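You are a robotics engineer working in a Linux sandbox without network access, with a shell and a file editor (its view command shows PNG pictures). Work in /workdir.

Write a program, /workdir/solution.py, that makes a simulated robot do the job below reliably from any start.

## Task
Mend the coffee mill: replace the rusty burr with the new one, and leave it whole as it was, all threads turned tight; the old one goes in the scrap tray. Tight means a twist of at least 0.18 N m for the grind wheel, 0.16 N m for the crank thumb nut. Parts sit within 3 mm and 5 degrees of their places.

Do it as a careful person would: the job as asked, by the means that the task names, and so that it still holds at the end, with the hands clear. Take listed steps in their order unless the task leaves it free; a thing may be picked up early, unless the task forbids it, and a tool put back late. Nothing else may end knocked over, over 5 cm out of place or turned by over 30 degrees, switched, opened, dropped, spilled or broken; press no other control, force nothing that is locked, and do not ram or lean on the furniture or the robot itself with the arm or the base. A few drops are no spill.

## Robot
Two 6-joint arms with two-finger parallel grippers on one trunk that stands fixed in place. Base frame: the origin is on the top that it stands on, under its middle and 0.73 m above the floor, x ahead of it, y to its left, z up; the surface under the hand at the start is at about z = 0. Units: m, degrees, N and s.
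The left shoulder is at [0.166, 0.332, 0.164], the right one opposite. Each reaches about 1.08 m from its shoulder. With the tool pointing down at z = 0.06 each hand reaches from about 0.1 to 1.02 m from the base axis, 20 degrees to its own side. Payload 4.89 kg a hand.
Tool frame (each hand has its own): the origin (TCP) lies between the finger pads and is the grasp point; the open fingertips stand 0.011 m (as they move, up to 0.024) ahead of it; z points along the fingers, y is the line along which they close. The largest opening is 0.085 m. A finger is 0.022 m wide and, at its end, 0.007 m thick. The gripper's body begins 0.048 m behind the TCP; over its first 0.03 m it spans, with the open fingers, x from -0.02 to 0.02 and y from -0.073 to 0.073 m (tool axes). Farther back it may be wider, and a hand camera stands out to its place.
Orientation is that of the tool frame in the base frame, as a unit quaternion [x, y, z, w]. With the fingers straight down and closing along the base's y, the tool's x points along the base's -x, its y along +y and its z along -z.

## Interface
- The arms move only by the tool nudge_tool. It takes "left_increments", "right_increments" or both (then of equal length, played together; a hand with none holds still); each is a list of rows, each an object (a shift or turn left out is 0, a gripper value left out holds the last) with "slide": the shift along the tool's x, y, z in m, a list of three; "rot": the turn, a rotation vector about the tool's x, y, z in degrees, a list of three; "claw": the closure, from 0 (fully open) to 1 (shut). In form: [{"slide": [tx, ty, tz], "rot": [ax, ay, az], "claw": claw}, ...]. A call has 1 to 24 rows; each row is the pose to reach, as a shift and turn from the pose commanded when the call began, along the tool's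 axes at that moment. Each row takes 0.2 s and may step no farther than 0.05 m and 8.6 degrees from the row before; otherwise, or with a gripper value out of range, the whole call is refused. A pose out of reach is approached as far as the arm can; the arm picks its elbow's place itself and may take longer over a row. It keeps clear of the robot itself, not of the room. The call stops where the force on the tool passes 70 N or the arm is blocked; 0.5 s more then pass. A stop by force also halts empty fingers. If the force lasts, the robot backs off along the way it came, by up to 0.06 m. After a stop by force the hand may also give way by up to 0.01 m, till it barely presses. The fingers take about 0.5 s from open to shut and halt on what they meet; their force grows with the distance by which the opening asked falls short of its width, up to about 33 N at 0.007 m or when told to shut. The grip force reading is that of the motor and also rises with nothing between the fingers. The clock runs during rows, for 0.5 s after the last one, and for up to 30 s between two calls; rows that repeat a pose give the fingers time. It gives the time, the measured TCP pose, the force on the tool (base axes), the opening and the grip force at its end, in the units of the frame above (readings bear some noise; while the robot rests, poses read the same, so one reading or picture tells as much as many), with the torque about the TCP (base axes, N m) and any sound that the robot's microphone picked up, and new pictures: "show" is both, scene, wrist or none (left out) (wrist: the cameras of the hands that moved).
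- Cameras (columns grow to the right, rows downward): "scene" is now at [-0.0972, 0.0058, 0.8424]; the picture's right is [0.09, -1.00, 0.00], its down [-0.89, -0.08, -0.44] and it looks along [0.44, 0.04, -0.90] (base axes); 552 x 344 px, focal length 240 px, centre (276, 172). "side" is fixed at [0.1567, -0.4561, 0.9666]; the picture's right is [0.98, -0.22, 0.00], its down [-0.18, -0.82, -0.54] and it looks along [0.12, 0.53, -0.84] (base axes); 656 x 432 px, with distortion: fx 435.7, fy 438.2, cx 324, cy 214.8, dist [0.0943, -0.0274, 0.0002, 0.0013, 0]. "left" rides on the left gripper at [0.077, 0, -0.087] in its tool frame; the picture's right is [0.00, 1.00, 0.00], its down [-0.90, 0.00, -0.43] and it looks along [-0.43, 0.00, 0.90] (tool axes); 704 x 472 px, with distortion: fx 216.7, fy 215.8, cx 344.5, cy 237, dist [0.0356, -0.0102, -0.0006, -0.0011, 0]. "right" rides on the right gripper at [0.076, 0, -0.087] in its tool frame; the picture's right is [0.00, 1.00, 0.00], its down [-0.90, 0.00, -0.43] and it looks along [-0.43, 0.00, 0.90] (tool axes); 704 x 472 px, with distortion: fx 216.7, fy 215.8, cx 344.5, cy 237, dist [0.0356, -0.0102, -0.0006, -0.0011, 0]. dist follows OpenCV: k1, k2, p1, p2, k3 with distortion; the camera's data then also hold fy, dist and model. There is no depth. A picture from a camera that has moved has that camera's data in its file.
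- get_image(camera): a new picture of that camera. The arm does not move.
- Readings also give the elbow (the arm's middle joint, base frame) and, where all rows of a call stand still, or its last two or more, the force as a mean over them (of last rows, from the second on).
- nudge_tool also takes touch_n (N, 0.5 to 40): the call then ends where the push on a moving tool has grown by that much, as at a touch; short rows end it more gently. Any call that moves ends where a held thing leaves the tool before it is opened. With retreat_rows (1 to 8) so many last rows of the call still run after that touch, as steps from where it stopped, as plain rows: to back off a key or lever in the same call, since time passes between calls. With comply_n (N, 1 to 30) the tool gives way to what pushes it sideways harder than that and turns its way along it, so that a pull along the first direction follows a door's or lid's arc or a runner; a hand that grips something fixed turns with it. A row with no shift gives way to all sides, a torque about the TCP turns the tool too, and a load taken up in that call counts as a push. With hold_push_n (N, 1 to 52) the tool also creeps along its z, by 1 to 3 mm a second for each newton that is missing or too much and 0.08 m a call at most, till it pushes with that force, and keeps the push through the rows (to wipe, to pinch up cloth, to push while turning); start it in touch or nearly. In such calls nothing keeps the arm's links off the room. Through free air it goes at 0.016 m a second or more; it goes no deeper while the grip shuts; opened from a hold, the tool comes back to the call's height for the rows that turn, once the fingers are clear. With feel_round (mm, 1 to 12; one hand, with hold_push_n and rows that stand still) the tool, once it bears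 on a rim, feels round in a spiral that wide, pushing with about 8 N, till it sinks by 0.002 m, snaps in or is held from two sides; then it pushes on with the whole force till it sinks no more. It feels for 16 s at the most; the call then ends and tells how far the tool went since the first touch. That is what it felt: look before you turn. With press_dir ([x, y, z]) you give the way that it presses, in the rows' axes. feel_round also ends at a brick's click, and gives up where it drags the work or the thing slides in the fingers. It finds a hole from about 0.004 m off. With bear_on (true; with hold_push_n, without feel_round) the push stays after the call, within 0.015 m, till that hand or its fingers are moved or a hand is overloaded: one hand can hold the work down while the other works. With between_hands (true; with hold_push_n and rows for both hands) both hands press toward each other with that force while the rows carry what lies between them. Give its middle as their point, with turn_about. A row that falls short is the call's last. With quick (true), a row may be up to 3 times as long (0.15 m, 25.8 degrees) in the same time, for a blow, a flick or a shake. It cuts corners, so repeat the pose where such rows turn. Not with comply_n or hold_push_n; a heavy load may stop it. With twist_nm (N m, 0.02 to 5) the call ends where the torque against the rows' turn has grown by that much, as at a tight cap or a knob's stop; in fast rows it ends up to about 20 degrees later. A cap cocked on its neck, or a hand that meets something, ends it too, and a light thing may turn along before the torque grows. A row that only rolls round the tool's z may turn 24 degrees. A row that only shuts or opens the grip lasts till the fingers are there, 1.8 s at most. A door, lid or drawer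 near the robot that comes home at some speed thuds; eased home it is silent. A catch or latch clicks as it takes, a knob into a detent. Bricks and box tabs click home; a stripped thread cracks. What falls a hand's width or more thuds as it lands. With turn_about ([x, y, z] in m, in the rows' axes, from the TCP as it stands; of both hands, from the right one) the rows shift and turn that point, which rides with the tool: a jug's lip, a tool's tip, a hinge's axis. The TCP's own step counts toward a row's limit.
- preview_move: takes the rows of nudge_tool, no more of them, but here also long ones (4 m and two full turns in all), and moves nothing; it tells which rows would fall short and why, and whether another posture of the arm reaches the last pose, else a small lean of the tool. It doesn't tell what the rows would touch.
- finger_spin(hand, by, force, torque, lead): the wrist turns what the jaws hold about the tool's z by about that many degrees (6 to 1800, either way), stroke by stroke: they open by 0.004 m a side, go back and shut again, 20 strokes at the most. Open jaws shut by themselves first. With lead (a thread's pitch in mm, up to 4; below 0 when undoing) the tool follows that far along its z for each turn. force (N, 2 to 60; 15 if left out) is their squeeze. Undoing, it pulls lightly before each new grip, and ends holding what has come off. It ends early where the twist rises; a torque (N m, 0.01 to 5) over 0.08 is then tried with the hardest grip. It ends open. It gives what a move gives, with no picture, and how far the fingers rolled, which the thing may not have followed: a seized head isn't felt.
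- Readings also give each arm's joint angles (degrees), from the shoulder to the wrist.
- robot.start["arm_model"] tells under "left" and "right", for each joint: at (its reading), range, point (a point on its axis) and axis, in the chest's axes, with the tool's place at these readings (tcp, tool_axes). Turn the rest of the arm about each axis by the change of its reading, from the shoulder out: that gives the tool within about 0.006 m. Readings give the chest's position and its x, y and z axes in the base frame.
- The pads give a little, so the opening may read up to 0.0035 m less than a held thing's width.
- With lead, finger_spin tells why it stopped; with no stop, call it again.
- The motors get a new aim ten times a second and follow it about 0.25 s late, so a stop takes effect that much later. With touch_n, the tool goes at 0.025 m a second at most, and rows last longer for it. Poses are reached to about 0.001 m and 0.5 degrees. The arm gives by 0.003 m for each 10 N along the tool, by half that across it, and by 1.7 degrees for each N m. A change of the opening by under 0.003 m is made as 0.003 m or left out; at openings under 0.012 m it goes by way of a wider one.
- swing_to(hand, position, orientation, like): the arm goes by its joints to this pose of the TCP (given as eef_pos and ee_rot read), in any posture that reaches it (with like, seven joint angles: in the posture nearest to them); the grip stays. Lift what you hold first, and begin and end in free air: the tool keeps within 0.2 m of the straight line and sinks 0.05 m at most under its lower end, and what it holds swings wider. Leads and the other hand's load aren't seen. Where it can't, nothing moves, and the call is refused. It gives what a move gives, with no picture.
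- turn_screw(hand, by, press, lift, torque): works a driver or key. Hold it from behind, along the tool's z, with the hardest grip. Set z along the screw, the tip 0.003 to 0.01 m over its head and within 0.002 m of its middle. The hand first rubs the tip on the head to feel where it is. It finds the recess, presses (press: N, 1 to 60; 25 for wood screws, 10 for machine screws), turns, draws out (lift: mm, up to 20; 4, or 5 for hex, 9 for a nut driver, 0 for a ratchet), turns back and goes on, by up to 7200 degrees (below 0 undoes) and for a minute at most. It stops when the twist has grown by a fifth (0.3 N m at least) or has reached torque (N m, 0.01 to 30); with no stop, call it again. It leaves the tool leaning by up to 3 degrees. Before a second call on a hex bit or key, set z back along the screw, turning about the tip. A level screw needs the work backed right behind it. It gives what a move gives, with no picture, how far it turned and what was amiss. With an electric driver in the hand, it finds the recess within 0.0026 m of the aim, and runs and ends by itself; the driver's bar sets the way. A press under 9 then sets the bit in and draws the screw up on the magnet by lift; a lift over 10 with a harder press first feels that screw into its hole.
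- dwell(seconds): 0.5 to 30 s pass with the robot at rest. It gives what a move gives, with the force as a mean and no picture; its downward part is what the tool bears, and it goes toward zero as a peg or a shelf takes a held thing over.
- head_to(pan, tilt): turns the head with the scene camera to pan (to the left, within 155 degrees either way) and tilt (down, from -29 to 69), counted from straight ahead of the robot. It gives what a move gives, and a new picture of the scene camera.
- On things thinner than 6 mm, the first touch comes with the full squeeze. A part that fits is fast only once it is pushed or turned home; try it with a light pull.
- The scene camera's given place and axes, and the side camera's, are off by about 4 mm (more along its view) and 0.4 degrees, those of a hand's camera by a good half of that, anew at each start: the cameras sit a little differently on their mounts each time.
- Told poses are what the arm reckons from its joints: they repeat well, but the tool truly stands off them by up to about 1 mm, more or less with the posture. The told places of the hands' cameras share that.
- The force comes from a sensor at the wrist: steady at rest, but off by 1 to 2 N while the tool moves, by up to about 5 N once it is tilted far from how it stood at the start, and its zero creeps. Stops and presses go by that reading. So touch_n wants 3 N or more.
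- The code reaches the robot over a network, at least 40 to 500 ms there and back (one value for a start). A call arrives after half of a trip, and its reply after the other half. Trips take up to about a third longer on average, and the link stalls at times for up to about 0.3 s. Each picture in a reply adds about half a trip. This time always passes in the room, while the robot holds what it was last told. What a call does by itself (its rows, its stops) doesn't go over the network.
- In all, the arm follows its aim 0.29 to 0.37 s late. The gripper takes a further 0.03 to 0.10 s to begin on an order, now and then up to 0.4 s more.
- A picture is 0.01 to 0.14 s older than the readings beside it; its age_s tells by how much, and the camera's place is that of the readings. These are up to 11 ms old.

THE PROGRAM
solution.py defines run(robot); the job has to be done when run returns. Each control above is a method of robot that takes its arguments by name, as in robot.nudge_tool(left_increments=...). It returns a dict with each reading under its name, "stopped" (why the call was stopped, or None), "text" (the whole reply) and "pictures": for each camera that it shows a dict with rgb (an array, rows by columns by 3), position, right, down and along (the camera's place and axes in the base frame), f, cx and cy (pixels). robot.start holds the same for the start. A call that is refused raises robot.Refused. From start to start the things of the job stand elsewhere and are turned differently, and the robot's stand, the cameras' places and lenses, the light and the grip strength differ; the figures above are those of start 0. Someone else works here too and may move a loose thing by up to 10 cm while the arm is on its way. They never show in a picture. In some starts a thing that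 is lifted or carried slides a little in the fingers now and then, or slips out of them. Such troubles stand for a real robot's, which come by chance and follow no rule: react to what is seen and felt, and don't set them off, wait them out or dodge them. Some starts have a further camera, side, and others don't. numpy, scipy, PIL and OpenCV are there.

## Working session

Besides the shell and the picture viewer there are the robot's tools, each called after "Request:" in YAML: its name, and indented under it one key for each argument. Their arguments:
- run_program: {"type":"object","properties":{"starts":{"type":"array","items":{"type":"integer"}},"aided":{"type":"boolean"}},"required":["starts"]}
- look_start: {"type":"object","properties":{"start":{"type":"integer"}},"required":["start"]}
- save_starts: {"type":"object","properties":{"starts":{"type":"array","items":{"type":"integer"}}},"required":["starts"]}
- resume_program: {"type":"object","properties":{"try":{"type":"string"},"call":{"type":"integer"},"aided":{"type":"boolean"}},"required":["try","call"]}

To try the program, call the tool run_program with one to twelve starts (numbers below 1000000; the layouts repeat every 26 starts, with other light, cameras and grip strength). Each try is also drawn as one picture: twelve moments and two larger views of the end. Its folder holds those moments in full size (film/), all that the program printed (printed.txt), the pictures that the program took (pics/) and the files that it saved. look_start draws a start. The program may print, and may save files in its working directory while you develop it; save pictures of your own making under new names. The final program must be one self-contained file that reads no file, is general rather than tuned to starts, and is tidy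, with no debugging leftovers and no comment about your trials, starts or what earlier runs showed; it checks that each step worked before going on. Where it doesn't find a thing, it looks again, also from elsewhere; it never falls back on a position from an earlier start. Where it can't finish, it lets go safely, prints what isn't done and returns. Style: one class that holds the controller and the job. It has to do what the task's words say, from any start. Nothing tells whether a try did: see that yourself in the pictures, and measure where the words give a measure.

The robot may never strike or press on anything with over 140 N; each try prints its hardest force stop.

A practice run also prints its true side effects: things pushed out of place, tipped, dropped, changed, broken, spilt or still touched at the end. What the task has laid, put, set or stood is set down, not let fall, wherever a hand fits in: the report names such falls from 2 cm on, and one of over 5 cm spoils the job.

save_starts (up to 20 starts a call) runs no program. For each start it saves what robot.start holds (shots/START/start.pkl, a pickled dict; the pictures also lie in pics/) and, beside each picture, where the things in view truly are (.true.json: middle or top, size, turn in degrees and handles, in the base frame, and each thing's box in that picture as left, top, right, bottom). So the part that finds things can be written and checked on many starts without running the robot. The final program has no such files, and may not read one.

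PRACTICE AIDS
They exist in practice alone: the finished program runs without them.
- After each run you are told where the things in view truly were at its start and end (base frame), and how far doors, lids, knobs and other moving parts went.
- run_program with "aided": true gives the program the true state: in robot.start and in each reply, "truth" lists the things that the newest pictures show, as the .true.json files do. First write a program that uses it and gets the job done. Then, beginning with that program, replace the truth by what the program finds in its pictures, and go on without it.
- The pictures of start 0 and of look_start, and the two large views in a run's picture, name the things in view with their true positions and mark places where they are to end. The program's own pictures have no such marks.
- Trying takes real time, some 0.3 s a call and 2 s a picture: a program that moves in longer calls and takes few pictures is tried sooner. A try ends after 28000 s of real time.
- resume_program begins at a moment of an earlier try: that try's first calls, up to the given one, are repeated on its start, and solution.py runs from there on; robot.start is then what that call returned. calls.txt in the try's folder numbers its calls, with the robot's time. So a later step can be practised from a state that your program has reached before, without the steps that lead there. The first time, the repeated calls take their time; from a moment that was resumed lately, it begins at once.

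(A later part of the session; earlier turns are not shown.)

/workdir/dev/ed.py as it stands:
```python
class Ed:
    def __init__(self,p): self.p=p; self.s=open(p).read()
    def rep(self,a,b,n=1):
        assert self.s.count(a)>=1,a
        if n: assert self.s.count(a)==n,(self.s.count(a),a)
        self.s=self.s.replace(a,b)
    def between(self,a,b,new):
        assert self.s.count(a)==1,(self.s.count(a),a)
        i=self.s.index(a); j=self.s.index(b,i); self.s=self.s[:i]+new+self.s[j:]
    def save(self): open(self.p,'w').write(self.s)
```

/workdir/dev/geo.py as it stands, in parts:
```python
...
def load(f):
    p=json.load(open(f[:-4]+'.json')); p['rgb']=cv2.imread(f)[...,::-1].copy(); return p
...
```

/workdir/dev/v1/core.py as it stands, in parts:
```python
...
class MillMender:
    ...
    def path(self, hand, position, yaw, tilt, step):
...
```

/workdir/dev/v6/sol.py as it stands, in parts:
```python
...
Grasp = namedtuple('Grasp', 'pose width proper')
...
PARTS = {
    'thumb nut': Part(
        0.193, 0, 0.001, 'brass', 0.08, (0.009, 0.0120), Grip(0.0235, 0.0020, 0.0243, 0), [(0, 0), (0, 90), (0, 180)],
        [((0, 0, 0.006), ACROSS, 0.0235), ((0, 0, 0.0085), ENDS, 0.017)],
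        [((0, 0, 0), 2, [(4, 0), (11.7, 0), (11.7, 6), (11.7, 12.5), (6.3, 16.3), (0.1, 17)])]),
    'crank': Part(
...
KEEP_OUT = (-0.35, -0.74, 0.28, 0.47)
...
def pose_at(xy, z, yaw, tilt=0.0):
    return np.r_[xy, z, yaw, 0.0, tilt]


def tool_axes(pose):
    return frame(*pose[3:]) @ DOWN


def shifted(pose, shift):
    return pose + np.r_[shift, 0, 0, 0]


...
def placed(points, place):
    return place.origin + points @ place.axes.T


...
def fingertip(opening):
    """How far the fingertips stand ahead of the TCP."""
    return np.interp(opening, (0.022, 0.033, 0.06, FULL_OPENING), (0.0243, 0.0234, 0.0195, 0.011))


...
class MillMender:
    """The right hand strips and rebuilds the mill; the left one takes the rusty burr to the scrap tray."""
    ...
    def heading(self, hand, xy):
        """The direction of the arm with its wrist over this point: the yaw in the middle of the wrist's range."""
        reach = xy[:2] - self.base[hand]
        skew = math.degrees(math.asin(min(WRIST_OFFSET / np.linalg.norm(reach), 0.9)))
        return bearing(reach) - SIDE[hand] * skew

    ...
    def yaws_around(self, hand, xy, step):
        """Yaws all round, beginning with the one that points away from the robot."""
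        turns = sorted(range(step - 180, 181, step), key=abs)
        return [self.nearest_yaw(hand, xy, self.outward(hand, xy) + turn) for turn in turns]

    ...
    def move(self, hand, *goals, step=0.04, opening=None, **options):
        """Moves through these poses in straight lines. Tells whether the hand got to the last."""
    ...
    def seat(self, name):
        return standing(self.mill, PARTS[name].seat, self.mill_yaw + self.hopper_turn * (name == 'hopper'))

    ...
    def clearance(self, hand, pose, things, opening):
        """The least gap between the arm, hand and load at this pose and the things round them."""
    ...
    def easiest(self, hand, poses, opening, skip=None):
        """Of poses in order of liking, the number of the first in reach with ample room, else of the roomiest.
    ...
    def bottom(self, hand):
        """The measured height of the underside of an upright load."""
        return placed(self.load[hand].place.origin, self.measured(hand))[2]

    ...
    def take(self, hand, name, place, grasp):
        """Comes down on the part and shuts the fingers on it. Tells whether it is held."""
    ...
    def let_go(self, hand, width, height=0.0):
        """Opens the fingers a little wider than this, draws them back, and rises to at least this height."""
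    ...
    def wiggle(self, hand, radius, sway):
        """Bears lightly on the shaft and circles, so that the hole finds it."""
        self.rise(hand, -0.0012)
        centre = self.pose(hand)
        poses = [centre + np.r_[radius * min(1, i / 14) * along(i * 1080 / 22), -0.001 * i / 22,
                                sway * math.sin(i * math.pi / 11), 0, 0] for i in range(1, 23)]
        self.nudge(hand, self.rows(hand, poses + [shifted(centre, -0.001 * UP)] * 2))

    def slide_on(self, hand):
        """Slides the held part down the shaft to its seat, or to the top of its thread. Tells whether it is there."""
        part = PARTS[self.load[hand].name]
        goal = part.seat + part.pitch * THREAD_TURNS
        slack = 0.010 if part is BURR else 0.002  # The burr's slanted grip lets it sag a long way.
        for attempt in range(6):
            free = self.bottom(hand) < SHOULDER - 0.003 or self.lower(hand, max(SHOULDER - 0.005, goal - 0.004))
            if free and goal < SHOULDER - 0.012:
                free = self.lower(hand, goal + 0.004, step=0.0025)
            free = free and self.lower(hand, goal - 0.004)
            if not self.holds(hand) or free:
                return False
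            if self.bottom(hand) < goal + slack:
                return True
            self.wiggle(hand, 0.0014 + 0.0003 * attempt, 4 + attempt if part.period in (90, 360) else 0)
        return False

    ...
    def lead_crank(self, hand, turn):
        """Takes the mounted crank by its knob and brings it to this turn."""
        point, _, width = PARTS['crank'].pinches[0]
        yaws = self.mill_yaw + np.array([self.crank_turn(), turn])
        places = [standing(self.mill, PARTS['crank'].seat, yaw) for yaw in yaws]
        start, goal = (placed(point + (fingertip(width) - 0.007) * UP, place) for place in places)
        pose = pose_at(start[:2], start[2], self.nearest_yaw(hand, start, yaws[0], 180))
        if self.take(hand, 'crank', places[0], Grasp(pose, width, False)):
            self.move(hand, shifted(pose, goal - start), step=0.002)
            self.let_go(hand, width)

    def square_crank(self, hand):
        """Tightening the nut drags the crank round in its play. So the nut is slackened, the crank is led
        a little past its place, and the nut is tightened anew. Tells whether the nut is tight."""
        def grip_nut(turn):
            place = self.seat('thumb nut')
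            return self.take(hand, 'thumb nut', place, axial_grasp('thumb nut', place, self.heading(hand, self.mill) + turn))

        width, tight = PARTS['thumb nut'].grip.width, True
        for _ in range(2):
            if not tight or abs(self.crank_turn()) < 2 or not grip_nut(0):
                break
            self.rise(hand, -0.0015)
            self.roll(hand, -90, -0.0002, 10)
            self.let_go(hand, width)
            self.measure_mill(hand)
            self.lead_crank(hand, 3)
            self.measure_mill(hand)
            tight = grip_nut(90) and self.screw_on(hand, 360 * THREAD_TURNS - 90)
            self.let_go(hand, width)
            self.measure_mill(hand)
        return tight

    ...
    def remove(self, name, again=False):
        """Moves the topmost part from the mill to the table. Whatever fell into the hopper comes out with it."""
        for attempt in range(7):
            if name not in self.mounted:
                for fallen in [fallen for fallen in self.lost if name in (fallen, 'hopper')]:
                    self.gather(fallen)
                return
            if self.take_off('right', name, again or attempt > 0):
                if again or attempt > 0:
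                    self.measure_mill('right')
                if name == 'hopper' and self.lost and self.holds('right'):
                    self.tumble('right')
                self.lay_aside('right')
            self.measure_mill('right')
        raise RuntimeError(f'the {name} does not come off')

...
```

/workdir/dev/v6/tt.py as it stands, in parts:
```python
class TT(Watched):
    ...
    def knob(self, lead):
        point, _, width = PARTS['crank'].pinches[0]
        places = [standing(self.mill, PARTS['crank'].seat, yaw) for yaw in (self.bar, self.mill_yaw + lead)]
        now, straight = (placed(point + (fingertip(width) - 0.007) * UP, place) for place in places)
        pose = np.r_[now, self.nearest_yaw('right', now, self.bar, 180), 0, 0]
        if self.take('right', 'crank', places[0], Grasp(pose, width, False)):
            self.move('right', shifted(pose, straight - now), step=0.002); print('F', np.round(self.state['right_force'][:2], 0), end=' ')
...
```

Request:
run_program:
  starts: [168,169,170,171,172,173]
  aided: true

```text
start 168: the program ran to its end; ended at 1003 s after 576 calls; force stops 0; side effects: none; picture: runs/045_start168/film.png
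truly, at the start (base frame, m): coffee mill body middle [0.175, -0.085, 0.102], turned -128.0 degrees; new burr middle [0.258, -0.265, 0.02], turned -88.0 degrees; mill hopper middle [0.175, -0.085, 0.133], turned -128.0 degrees; lock collar middle [0.175, -0.085, 0.176], turned -128.0 degrees; mill crank middle [0.145, -0.124, 0.203], turned -128.0 degrees; grind wheel middle [0.175, -0.085, 0.168], turned -128.0 degrees; crank thumb nut middle [0.175, -0.085, 0.201], turned -128.0 degrees; rusty burr middle [0.175, -0.085, 0.119], turned -128.0 degrees; cmill scrap top [0.256, 0.45, 0.004], turned -66.0 degrees; coffee mill leaflet middle [0.655, 0.158, 0.133], turned -89.0 degrees; blue parts tray middle [0.258, -0.265, 0.006], turned -88.0 degrees
truly, at the end (base frame, m): coffee mill body middle [0.173, -0.08, 0.102], turned -129.0 degrees; new burr middle [0.172, -0.08, 0.119], turned -56.0 degrees; mill hopper middle [0.172, -0.08, 0.133], turned -126.0 degrees; lock collar middle [0.173, -0.08, 0.176], turned -133.0 degrees; mill crank middle [0.139, -0.116, 0.203], turned -134.0 degrees; grind wheel middle [0.173, -0.08, 0.167], turned 149.0 degrees; crank thumb nut middle [0.173, -0.08, 0.201], turned 126.0 degrees; rusty burr middle [0.266, 0.449, 0.02], turned 169.0 degrees; cmill scrap top [0.256, 0.45, 0.004], turned -66.0 degrees; coffee mill drawer middle [0.157, -0.067, 0.028], slid to 0.0 (shut 0.0, open 0.06); blue parts tray middle [0.258, -0.265, 0.006], turned -88.0 degrees
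truly, parts that move: coffee mill drawer slides from 0 (shut) to 60 (open) mm: 0 at the start, 0 to 0 on the way, 0 at the end
287 SLID hopper hover inhand [ 1.5 -0.  43.2] (was [ 1.4  0.3 41.2]) tilt 0 dyaw 2
! 519 crank travel<take<lead_crank the right upper arm leant on something, up to 74 N | stopped in row 6 (right hand): the arm was blocked (upper arm on something ou
! 552 crank travel<take<lead_crank the right upper arm leant on something, up to 69 N | stopped in row 6 (right hand): the arm was blocked (upper arm on something ou
575 square True -3.0 -> -5.1 calls 68
The mill is mended and the rusty burr is in the scrap tray.

start 169: the program ran to its end; ended at 1145 s after 547 calls; force stops 0; side effects: none; picture: runs/045_start169/film.png
truly, at the start (base frame, m): coffee mill body middle [0.223, -0.15, 0.102], turned -86.0 degrees; new burr middle [0.237, -0.413, 0.02], turned -78.0 degrees; mill hopper middle [0.223, -0.15, 0.133], turned -86.0 degrees; lock collar middle [0.223, -0.151, 0.176], turned -86.0 degrees; mill crank middle [0.226, -0.2, 0.203], turned -86.0 degrees; grind wheel middle [0.223, -0.15, 0.168], turned -86.0 degrees; crank thumb nut middle [0.223, -0.15, 0.201], turned -86.0 degrees; rusty burr middle [0.223, -0.15, 0.119], turned -86.0 degrees; cmill scrap top [0.234, 0.247, 0.004], turned -104.0 degrees; coffee mill leaflet middle [0.621, -0.101, 0.133], turned -94.0 degrees
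truly, at the end (base frame, m): coffee mill body middle [0.225, -0.16, 0.102], turned -90.0 degrees; new burr middle [0.225, -0.16, 0.119], turned -25.0 degrees; mill hopper middle [0.225, -0.16, 0.133], turned -90.0 degrees; lock collar middle [0.225, -0.16, 0.176], turned 87.0 degrees; mill crank middle [0.224, -0.209, 0.203], turned -91.0 degrees; grind wheel middle [0.225, -0.16, 0.167], turned 47.0 degrees; crank thumb nut middle [0.225, -0.16, 0.201], turned 161.0 degrees; rusty burr middle [0.241, 0.239, 0.02], turned 171.0 degrees; cmill scrap top [0.234, 0.247, 0.004], turned -104.0 degrees; coffee mill drawer middle [0.204, -0.16, 0.028], slid to 0.0 (shut 0.0, open 0.06); coffee mill leaflet middle [0.621, -0.101, 0.133], turned -94.0 degrees
truly, parts that move: coffee mill drawer slides from 0 (shut) to 60 (open) mm: 0 at the start, 0 to 0 on the way, 0 at the end
266 MOVED mill hopper [0.441, -0.461, 0.03] 154.0 -> [0.36, -0.441, 0.03] 148.0 tilt 0
295 found hopper at [ 0.36  -0.442] err [ 0.1 -1. ] yaw 0.4 floor 0.000/0.000 tilt 0/0 calls 33
546 square True -2.4 -> -0.9 calls 44
The mill is mended and the rusty burr is in the scrap tray.

start 170: the program ran to its end; ended at 1025 s after 530 calls; force stops 0; side effects: none; picture: runs/045_start170/film.png
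truly, at the start (base frame, m): coffee mill body middle [0.28, 0.192, 0.102], turned -42.0 degrees; new burr middle [0.225, -0.252, 0.02], turned -95.0 degrees; mill hopper middle [0.28, 0.192, 0.133], turned -42.0 degrees; lock collar middle [0.28, 0.192, 0.176], turned -42.0 degrees; mill crank middle [0.317, 0.159, 0.203], turned -42.0 degrees; grind wheel middle [0.28, 0.192, 0.168], turned -42.0 degrees; crank thumb nut middle [0.28, 0.192, 0.201], turned -42.0 degrees; rusty burr middle [0.28, 0.192, 0.119], turned -42.0 degrees; cmill scrap top [0.246, 0.453, 0.004], turned -101.0 degrees; coffee mill drawer middle [0.266, 0.177, 0.028], slid to 0.0 (shut 0.0, open 0.06); coffee mill leaflet middle [0.63, 0.177, 0.133], turned -83.0 degrees; scrap tray middle [0.246, 0.453, 0.015], turned -101.0 degrees
truly, at the end (base frame, m): coffee mill body middle [0.282, 0.183, 0.102], turned -44.0 degrees; new burr middle [0.282, 0.183, 0.119], turned 169.0 degrees; mill hopper middle [0.282, 0.182, 0.133], turned -44.0 degrees; lock collar middle [0.282, 0.183, 0.176], turned -48.0 degrees; mill crank middle [0.317, 0.148, 0.203], turned -44.0 degrees; grind wheel middle [0.282, 0.183, 0.167], turned 93.0 degrees; crank thumb nut middle [0.282, 0.183, 0.201], turned -141.0 degrees; rusty burr middle [0.255, 0.453, 0.02], turned 12.0 degrees; cmill scrap top [0.246, 0.453, 0.004], turned -101.0 degrees; coffee mill drawer middle [0.268, 0.168, 0.028], slid to 0.0 (shut 0.0, open 0.06); coffee mill leaflet middle [0.63, 0.177, 0.133], turned -83.0 degrees
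truly, parts that move: coffee mill drawer slides from 0 (shut) to 60 (open) mm: 0 at the start, 0 to 0 on the way, 0 at the end
529 square True -2.8 -> 0.6 calls 41
The mill is mended and the rusty burr is in the scrap tray.

start 171: the program ran to its end; ended at 1148 s after 623 calls; force stops 0; side effects: none; picture: runs/045_start171/film.png
truly, at the start (base frame, m): coffee mill body middle [0.23, -0.087, 0.102], turned -45.0 degrees; new burr middle [0.221, -0.327, 0.02], turned -110.0 degrees; mill hopper middle [0.23, -0.087, 0.133], turned -45.0 degrees; lock collar middle [0.23, -0.087, 0.176], turned -45.0 degrees; mill crank middle [0.265, -0.122, 0.203], turned -45.0 degrees; grind wheel middle [0.23, -0.087, 0.168], turned -45.0 degrees; crank thumb nut middle [0.23, -0.087, 0.201], turned -45.0 degrees; rusty burr middle [0.23, -0.087, 0.119], turned -45.0 degrees; cmill scrap top [0.266, 0.463, 0.004], turned -73.0 degrees; coffee mill leaflet middle [0.633, 0.096, 0.133], turned -82.0 degrees
truly, at the end (base frame, m): coffee mill body middle [0.231, -0.085, 0.102], turned -46.0 degrees; new burr middle [0.231, -0.085, 0.119], turned -82.0 degrees; mill hopper middle [0.231, -0.085, 0.133], turned -47.0 degrees; lock collar middle [0.231, -0.085, 0.176], turned 41.0 degrees; mill crank middle [0.265, -0.121, 0.203], turned -46.0 degrees; grind wheel middle [0.231, -0.085, 0.167], turned 26.0 degrees; crank thumb nut middle [0.231, -0.085, 0.201], turned -167.0 degrees; rusty burr middle [0.274, 0.462, 0.02], turned -97.0 degrees; cmill scrap top [0.266, 0.463, 0.004], turned -73.0 degrees; coffee mill drawer middle [0.216, -0.1, 0.028], slid to 0.0 (shut 0.0, open 0.06); coffee mill leaflet middle [0.633, 0.096, 0.133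], turned -82.0 degrees
truly, parts that move: coffee mill drawer slides from 0 (shut) to 60 (open) mm: 0 at the start, 0 to 0 on the way, 0 at the end
267 MOVED mill hopper [0.499, -0.391, 0.03] -14.0 -> [0.484, -0.322, 0.03] -13.0 tilt 0
323 LOST wheel at [ 0.31  -0.134  0.19 ] in ['fit', 'install']
327 MOVED blue parts tray [0.221, -0.328, 0.006] -110.0 -> [0.213, -0.347, 0.006] -120.0 tilt 0
360 found wheel at [ 0.25 -0.28] err [-0.   0.1] yaw 0.0 floor 0.000/0.000 tilt 180/180 calls 33
366 pinch wheel [ 252 -276   27 -121    0  -35] w33 -> True
368 set_down wheel [ 373 -301   40   -3    0   65] tilt 80
385 found wheel at [ 0.347 -0.299] err [0.2 0.1] yaw 0.0 floor 0.000/-0.005 tilt 90/90 calls 10
390 pinch wheel [ 346 -299   31   -3    0   -5] w33 -> True
391 LOST wheel at [ 0.346 -0.299  0.061] in ['pick_up', 'install']
622 square True -3.4 -> -0.2 calls 39
The mill is mended and the rusty burr is in the scrap tray.

start 172: the program ran to its end; ended at 876 s after 492 calls; force stops 0; side effects: none; picture: runs/045_start172/film.png
truly, at the start (base frame, m): coffee mill body middle [0.262, -0.114, 0.102], turned -20.0 degrees; new burr middle [0.253, -0.412, 0.02], turned -91.0 degrees; mill hopper middle [0.262, -0.114, 0.133], turned -20.0 degrees; lock collar middle [0.262, -0.114, 0.176], turned -20.0 degrees; mill crank middle [0.308, -0.131, 0.203], turned -20.0 degrees; grind wheel middle [0.262, -0.114, 0.168], turned -20.0 degrees; crank thumb nut middle [0.262, -0.114, 0.201], turned -20.0 degrees; rusty burr middle [0.262, -0.114, 0.119], turned -20.0 degrees; cmill scrap top [0.265, 0.321, 0.004], turned -68.0 degrees; coffee mill leaflet middle [0.623, 0.043, 0.133], turned -98.0 degrees; blue parts tray middle [0.253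, -0.412, 0.006], turned -91.0 degrees; coffee mill drawer middle [0.255, -0.134, 0.028], slid to 0.0 (shut 0.0, open 0.06)
truly, at the end (base frame, m): coffee mill body middle [0.262, -0.12, 0.102], turned -28.0 degrees; new burr middle [0.262, -0.12, 0.119], turned -47.0 degrees; mill hopper middle [0.261, -0.119, 0.133], turned -28.0 degrees; lock collar middle [0.262, -0.12, 0.176], turned 62.0 degrees; mill crank middle [0.305, -0.144, 0.203], turned -29.0 degrees; grind wheel middle [0.262, -0.12, 0.167], turned -112.0 degrees; crank thumb nut middle [0.262, -0.12, 0.201], turned -126.0 degrees; rusty burr middle [0.275, 0.316, 0.02], turned -98.0 degrees; cmill scrap top [0.265, 0.321, 0.004], turned -68.0 degrees; coffee mill drawer middle [0.252, -0.138, 0.028], slid to 0.0 (shut 0.0, open 0.06); coffee mill leaflet middle [0.623, 0.043, 0.133], turned -98.0 degrees
truly, parts that move: coffee mill drawer slides from 0 (shut) to 60 (open) mm: 0 at the start, 0 to 0 on the way, 0 at the end
380 SLID collar hover inhand [ 1.9  0.  23.7] (was [ 0.8  0.2 21.1]) tilt 0 dyaw -5
451 SLID thumb nut hover inhand [ 1.2  0.2 17.3] (was [ 0.9 -0.  17.2]) tilt 1 dyaw -4
491 square True -1.1 -> -1.1 calls 0
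The mill is mended and the rusty burr is in the scrap tray.

start 173: the program ran to its end; ended at 1037 s after 609 calls; force stops 0; side effects: none; picture: runs/045_start173/film.png
truly, at the start (base frame, m): coffee mill body middle [0.274, -0.181, 0.102], turned -119.0 degrees; new burr middle [0.232, -0.413, 0.02], turned -116.0 degrees; mill hopper middle [0.274, -0.181, 0.133], turned -119.0 degrees; lock collar middle [0.274, -0.181, 0.176], turned -119.0 degrees; mill crank middle [0.25, -0.225, 0.203], turned -119.0 degrees; grind wheel middle [0.274, -0.181, 0.168], turned -119.0 degrees; crank thumb nut middle [0.274, -0.181, 0.201], turned -119.0 degrees; rusty burr middle [0.274, -0.181, 0.119], turned -119.0 degrees; cmill scrap top [0.265, 0.252, 0.004], turned -116.0 degrees; coffee mill leaflet middle [0.605, -0.085, 0.133], turned -100.0 degrees; coffee mill drawer middle [0.256, -0.171, 0.028], slid to 0.0 (shut 0.0, open 0.06)
truly, at the end (base frame, m): coffee mill body middle [0.284, -0.181, 0.102], turned -122.0 degrees; new burr middle [0.284, -0.181, 0.119], turned -71.0 degrees; mill hopper middle [0.285, -0.182, 0.133], turned -122.0 degrees; lock collar middle [0.284, -0.181, 0.176], turned -35.0 degrees; mill crank middle [0.259, -0.224, 0.203], turned -120.0 degrees; grind wheel middle [0.284, -0.181, 0.167], turned 13.0 degrees; crank thumb nut middle [0.284, -0.181, 0.201], turned 138.0 degrees; rusty burr middle [0.274, 0.248, 0.02], turned 155.0 degrees; cmill scrap top [0.265, 0.252, 0.004], turned -116.0 degrees; coffee mill drawer middle [0.267, -0.17, 0.028], slid to 0.0 (shut 0.0, open 0.06); coffee mill leaflet middle [0.605, -0.085, 0.133], turned -100.0 degrees; blue parts tray middle [0.232,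 -0.413, 0.006], turned -116.0 degrees
truly, parts that move: coffee mill drawer slides from 0 (shut) to 60 (open) mm: 0 at the start, 0 to 0 on the way, 0 at the end
489 slide_on False calls 18 bottom 0.0039
608 square True -3.3 -> 0.3 calls 42
The mill is mended and the rusty burr is in the scrap tray.
```

```bash
cd /workdir && grep -n -B3 -A3 "^519 " runs/045_start168/calls.log | cut -c1-330; echo; grep -B28 -A3 "slide_on False" runs/045_start173/calls.log | cut -c1-140 | sed 's/stopped in row/STOP/'
```

```text
496-517 t928 thumb nut travel<view_mill<measure_mill r [0.1975 -0.0065 0.2598] F[-0.2 -0.7 0.1] M[0.12 -0.04 -0.06] w60.1 j 54 -9 -18 
497-# mill err [-0.3  0.9] yaw 0.5 top thumb nut / thumb nut
498-# route z [26 26 26 33 33 33] gaps [ 70  43  29  21  -4 -26]
499:519 t932 crank travel<take<lead_crank r [0.1304 -0.109 0.3382] F[0 -0.7 0.1] M[0.1 -0.03 -0.07] w41.2 j 52 -28 -2 the right upper arm leant on something, up to 74 N | stopped in row 6 (right hand): the arm was blocked (upper arm on something outside); the commanded pose is now the measured one
500-520 t933 thumb nut travel<view_mill<measure_mill r [0.1968 -0.0074 0.2753] F[0 -0.4 0.3] M[0.07 -0.01 -0.06] w60.1 j 54 -10 -18 
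501-521 t934 thumb nut travel<view_mill<measure_mill r [0.1973 -0.0073 0.2604] F[0.1 -0.7 0.5] M[0.13 0 -0.06] w60.1 j 54 -9 -18 
502-# mill err [-0.  1.] yaw 0.5 top thumb nut / thumb nut

463 t789 thumb nut take<pick_up<install r [0.3419 -0.008 0.0265] F[0.7 -0.4 0.3] M[0.05 0.1 0] w38.3 j 40 18 14 
464 t790 thumb nut jaws<take<pick_up r [0.3419 -0.008 0.0265] F[0.8 -0.5 0.4] M[0.05 0.13 0] w24.1 j 40 18 14 
#  thumb nut gripped inhand [ 2.1 -0.1 17.5] (was [ 2.1 -0.1 17.5]) tilt 0 dyaw 0
466 t792 thumb nut pick_up<install r [0.3414 -0.0083 0.0565] F[1.5 -0.9 -0.9] M[0.13 0.22 -0.02] w24.1 j 40 14 14 
# route z [ 7  7 11 11 13 13 15 15 15 15 15 19 21 21 21 21 23 25 25 25 25 26 26] gaps [42 32 34 22 32 23 26 21 20 21 24 24 33 29 26 24 23 29
467 t793 thumb nut travel<fit<install r [0.3415 -0.008 0.0717] F[1.2 -0.4 -0.6] M[0.07 0.15 -0.02] w24.1 j 40 12 14 
468 t798 thumb nut travel<fit<install r [0.2849 -0.1742 0.2593] F[1.1 -0.6 -1.1] M[0.1 0.16 -0.02] w24.1 j 24 -25 -158 
469 t799 thumb nut travel<fit<install r [0.281 -0.1814 0.259] F[1 -0.5 -0.9] M[0.08 0.15 -0.01] w24.1 j 23 -27 -166 
470 t801 thumb nut travel<fit<install r [0.2818 -0.1814 0.2393] F[0.7 -0.1 -0.4] M[0 0.07 0] w24.1 j 23 -26 -166 
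#  thumb nut hover inhand [ 1.3 -0.3 18.3] (was [ 2.1 -0.1 17.5]) tilt 1 dyaw 0
472 t804 thumb nut lower<slide_on<fit r [0.2814 -0.1813 0.2308] F[1.5 -0.6 -0.3] M[0.08 0.19 0.01] w24.1 j 23 -26 -166 STOP 13 (ri
473 t805 thumb nut wiggle<slide_on<fit r [0.2814 -0.1813 0.2308] F[0.7 -0.9 2.5] M[0.08 0.17 0.01] w24.1 j 23 -26 -166 
474 t810 thumb nut wiggle<slide_on<fit r [0.282 -0.1818 0.2308] F[3.6 -1.4 4.8] M[0.07 0.1 0] w24.1 j 23 -26 -166 
475 t812 thumb nut lower<slide_on<fit r [0.2818 -0.1818 0.2308] F[0.8 -0.5 -0.1] M[0.07 0.13 0] w24.1 j 23 -26 -166 STOP 4 (right 
476 t812 thumb nut wiggle<slide_on<fit r [0.2818 -0.1818 0.2308] F[0.7 -1.1 2.2] M[0.1 0.18 0] w24.1 j 23 -26 -166 
477 t818 thumb nut wiggle<slide_on<fit r [0.2824 -0.1816 0.2308] F[2.1 -2.4 5] M[0.02 0.05 -0.02] w24.1 j 23 -26 -166 
478 t819 thumb nut lower<slide_on<fit r [0.2824 -0.1816 0.2308] F[0.8 -0.3 0.1] M[0.05 0.08 -0.02] w24.1 j 23 -26 -166 STOP 4 (rig
479 t820 thumb nut wiggle<slide_on<fit r [0.2815 -0.1815 0.2308] F[1.5 -0.4 2.2] M[0.01 0.14 -0.01] w24.1 j 23 -26 -166 
480 t826 thumb nut wiggle<slide_on<fit r [0.2824 -0.1814 0.2308] F[3.2 -1.1 4.7] M[0.03 0.06 -0.01] w24.1 j 23 -26 -166 
481 t827 thumb nut lower<slide_on<fit r [0.2823 -0.1814 0.2308] F[0.7 -0.4 0.3] M[0.05 0.09 -0.01] w24.1 j 23 -26 -166 STOP 4 (rig
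482 t828 thumb nut wiggle<slide_on<fit r [0.2816 -0.1811 0.2307] F[1.4 -0.8 2] M[0.07 0.12 -0.01] w24.1 j 23 -26 -166 
483 t833 thumb nut wiggle<slide_on<fit r [0.2823 -0.1812 0.2309] F[2.8 -1.7 5] M[0.03 0.03 -0.02] w24.1 j 23 -26 -166 
484 t835 thumb nut lower<slide_on<fit r [0.2822 -0.1811 0.2309] F[1.3 -0.3 0.2] M[0.03 0.17 -0.02] w24.1 j 23 -26 -166 STOP 4 (rig
485 t836 thumb nut wiggle<slide_on<fit r [0.2817 -0.1808 0.231] F[1.4 -0.9 2.6] M[0.05 0.07 -0.02] w24.1 j 23 -26 -166 
486 t841 thumb nut wiggle<slide_on<fit r [0.2827 -0.181 0.2308] F[3.1 -1 4.6] M[-0.01 0 -0.01] w24.1 j 23 -26 -166 
487 t842 thumb nut lower<slide_on<fit r [0.2825 -0.181 0.2308] F[0.9 -0.1 0.3] M[0 0.11 -0.01] w24.1 j 23 -26 -166 STOP 4 (right h
488 t843 thumb nut wiggle<slide_on<fit r [0.2815 -0.181 0.231] F[1.4 -0.5 2.4] M[0.01 0.1 -0.01] w24.1 j 23 -26 -166 
489 t849 thumb nut wiggle<slide_on<fit r [0.2817 -0.1812 0.2292] F[0.8 -1.6 0.9] M[0.01 0.18 -0.01] w24.1 j 23 -26 -166 
# slide_on False calls 18 bottom 0.0039
#  thumb nut gripped inhand [ 1.4  0.  18.2] (was [ 1.4  0.  18.2]) tilt 1 dyaw 0
491 t851 thumb nut lower<lift_off<fit r [0.2806 -0.1808 0.2381] F[0.8 -0.1 -1.2] M[0.02 0.09 -0.02] w24.1 j 23 -27 -166 
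# set_down thumb nut [310  10  46  44   0   0] tilt 0
```

View /workdir/runs/045_start168/film.png

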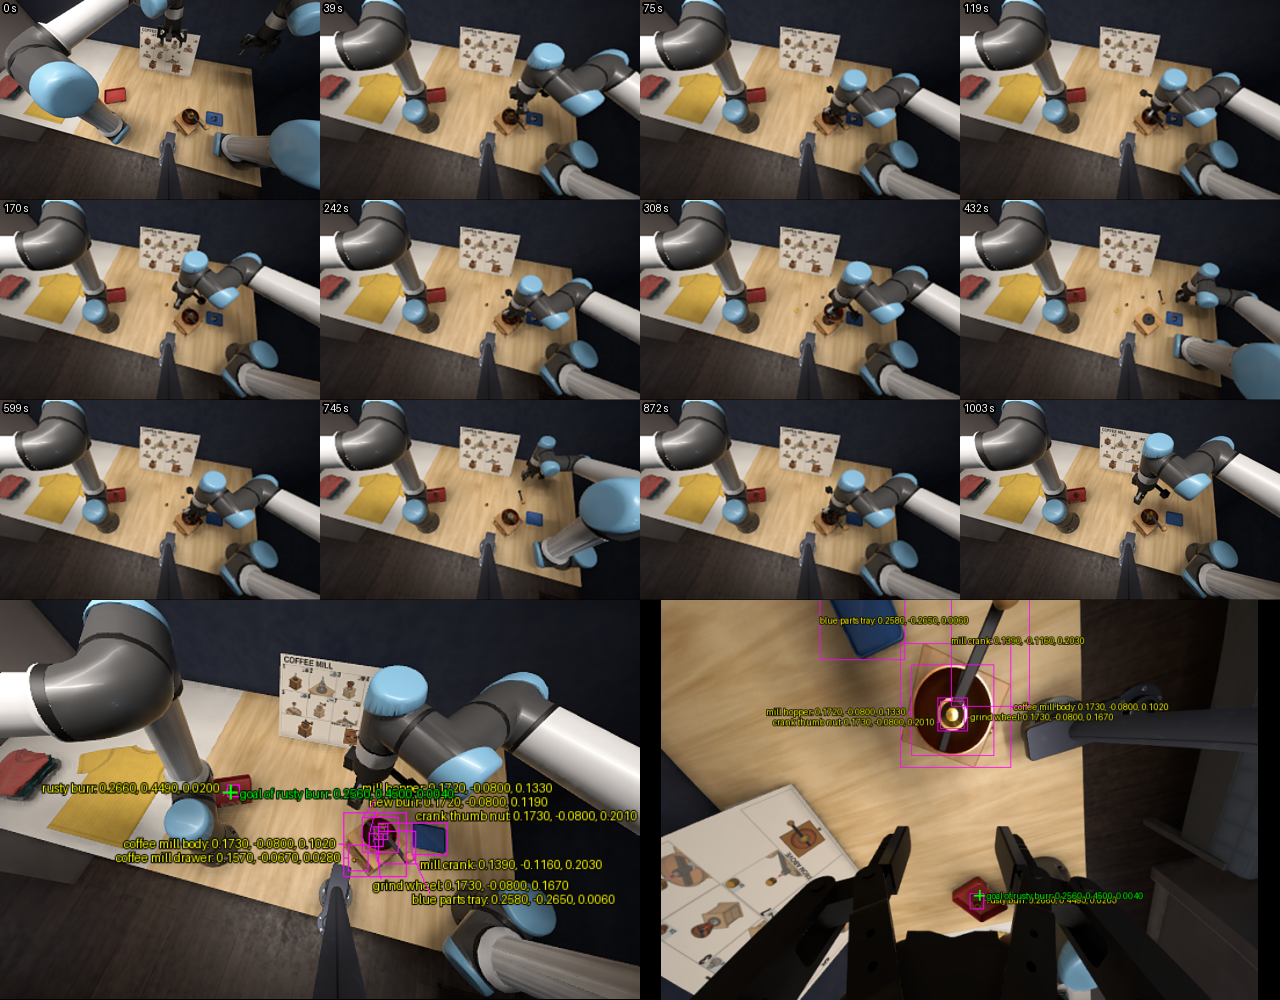

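```bash
cd /workdir && python3 - <<'E'
import sys; sys.path.insert(0,'dev')
from ed import Ed
e=Ed('dev/v6/sol.py')
e.between("        start, goal = (placed(point + (fingertip","    def square_crank(self, hand):","""        knob, goal = (placed(np.array(point), place) for place in places)
        poses = [pose_at(knob[:2], knob[2], yaw, tilt) for tilt in (0, 25, 45) for yaw in self.yaws_around(hand, knob[:2], 45)]
        poses = [shifted(pose, (0.007 - fingertip(width)) * tool_axes(pose)[:, 2]) for pose in poses]
        number = self.easiest(hand, poses, width + 0.015, 'crank')
        if number is not None and self.take(hand, 'crank', places[0], Grasp(poses[number], width, False)):
            self.move(hand, shifted(poses[number], goal - knob), step=0.002)
            self.let_go(hand, width)

""")
e.rep("""        for attempt in range(6):
            free = self.bottom(hand)""","""        for attempt in range(7):
            if attempt:
                self.wiggle(hand, 0.001 + 0.0004 * attempt, 3 + attempt if part.period in (90, 360) else 0)
            free = self.bottom(hand)""")
e.rep("""            self.wiggle(hand, 0.0014 + 0.0003 * attempt, 4 + attempt if part.period in (90, 360) else 0)
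""","")
e.save()
E
cat > dev/t/kn.py <<'E'
import sys,pickle,numpy as np
sys.path.insert(0,'dev/v6'); from sol import *
import glob
st=pickle.load(open(sorted(glob.glob('shots/*/start.pkl'))[0],'rb'))
class R: start=st
m=MillMender(R()); m.table_room=np.full(m.table.shape[:2],0.2)
worst=[]
for x in (0.16,0.18,0.22,0.3,0.38):
  for y in (-0.2,-0.1,0,0.1,0.2):
    for yaw0 in range(-180,180,30):
        m.mill=np.array([x,y]); m.mill_yaw=yaw0; hand='right'
        point,_,width=PARTS['crank'].pinches[0]; knob=placed(np.array(point),m.seat('crank'))
        poses=[pose_at(knob[:2],knob[2],yaw,tilt) for tilt in (0,25,45) for yaw in m.yaws_around(hand,knob[:2],45)]
        poses=[shifted(p,(0.007-fingertip(width))*tool_axes(p)[:,2]) for p in poses]
        m.reaches=lambda h,p:True
        n=m.easiest(hand,poses,width+0.015,'crank')
        if n is None or n>0: worst.append((x,y,yaw0,n))
print(worst)
for x in (0.15,0.17,0.19):
  print(x,[round(1000*min(m.clearance('right',p,np.array([KEEP_OUT]),0.04) for p in [pose_at((x,y),0.26,m.heading('right',np.array([x,y])))])) for y in (-0.2,-0.15,-0.1,-0.05,0)])
E
python3 dev/t/kn.py
```

```text
[(0.16, -0.2, -180, 9), (0.16, -0.2, -150, 16), (0.16, -0.2, -120, 16), (0.16, -0.2, -90, 16), (0.16, -0.2, -60, 8), (0.16, -0.2, -30, 8), (0.16, -0.2, 0, 8), (0.16, -0.2, 120, 8), (0.16, -0.2, 150, 8), (0.16, -0.1, -180, 8), (0.16, -0.1, -150, 8), (0.16, -0.1, -120, 8), (0.16, -0.1, -90, 8), (0.16, -0.1, -60, 8), (0.18, -0.2, -180, 8), (0.18, -0.2, -150, 16), (0.18, -0.2, -120, 16), (0.18, -0.2, -90, 9), (0.18, -0.2, -60, 8), (0.18, -0.2, -30, 8), (0.18, -0.2, 120, 8), (0.18, -0.2, 150, 8), (0.18, -0.1, -180, 8), (0.18, -0.1, -150, 8), (0.18, -0.1, -120, 8), (0.18, -0.1, -90, 8), (0.18, -0.1, -60, 8), (0.22, -0.2, -180, 8), (0.22, -0.2, -150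, 8), (0.22, -0.2, -120, 9), (0.22, -0.2, -90, 8), (0.22, -0.2, -60, 8), (0.22, -0.2, 150, 8), (0.22, -0.1, -150, 8), (0.22, -0.1, -120, 8), (0.22, -0.1, -90, 8), (0.3, -0.2, -180, 8), (0.3, -0.2, -150, 8), (0.3, -0.2, -120, 8)]
0.15 [-1000, -12, 23, 57, 93]
0.17 [-1000, -6, 36, 67, 102]
0.19 [-1000, 2, 49, 79, 112]
```

```bash
cd /workdir && cat dev/v6/sol.py dev/v6/aid.py > solution.py; python3 -c "import solution"
```

```text
(no output)
```

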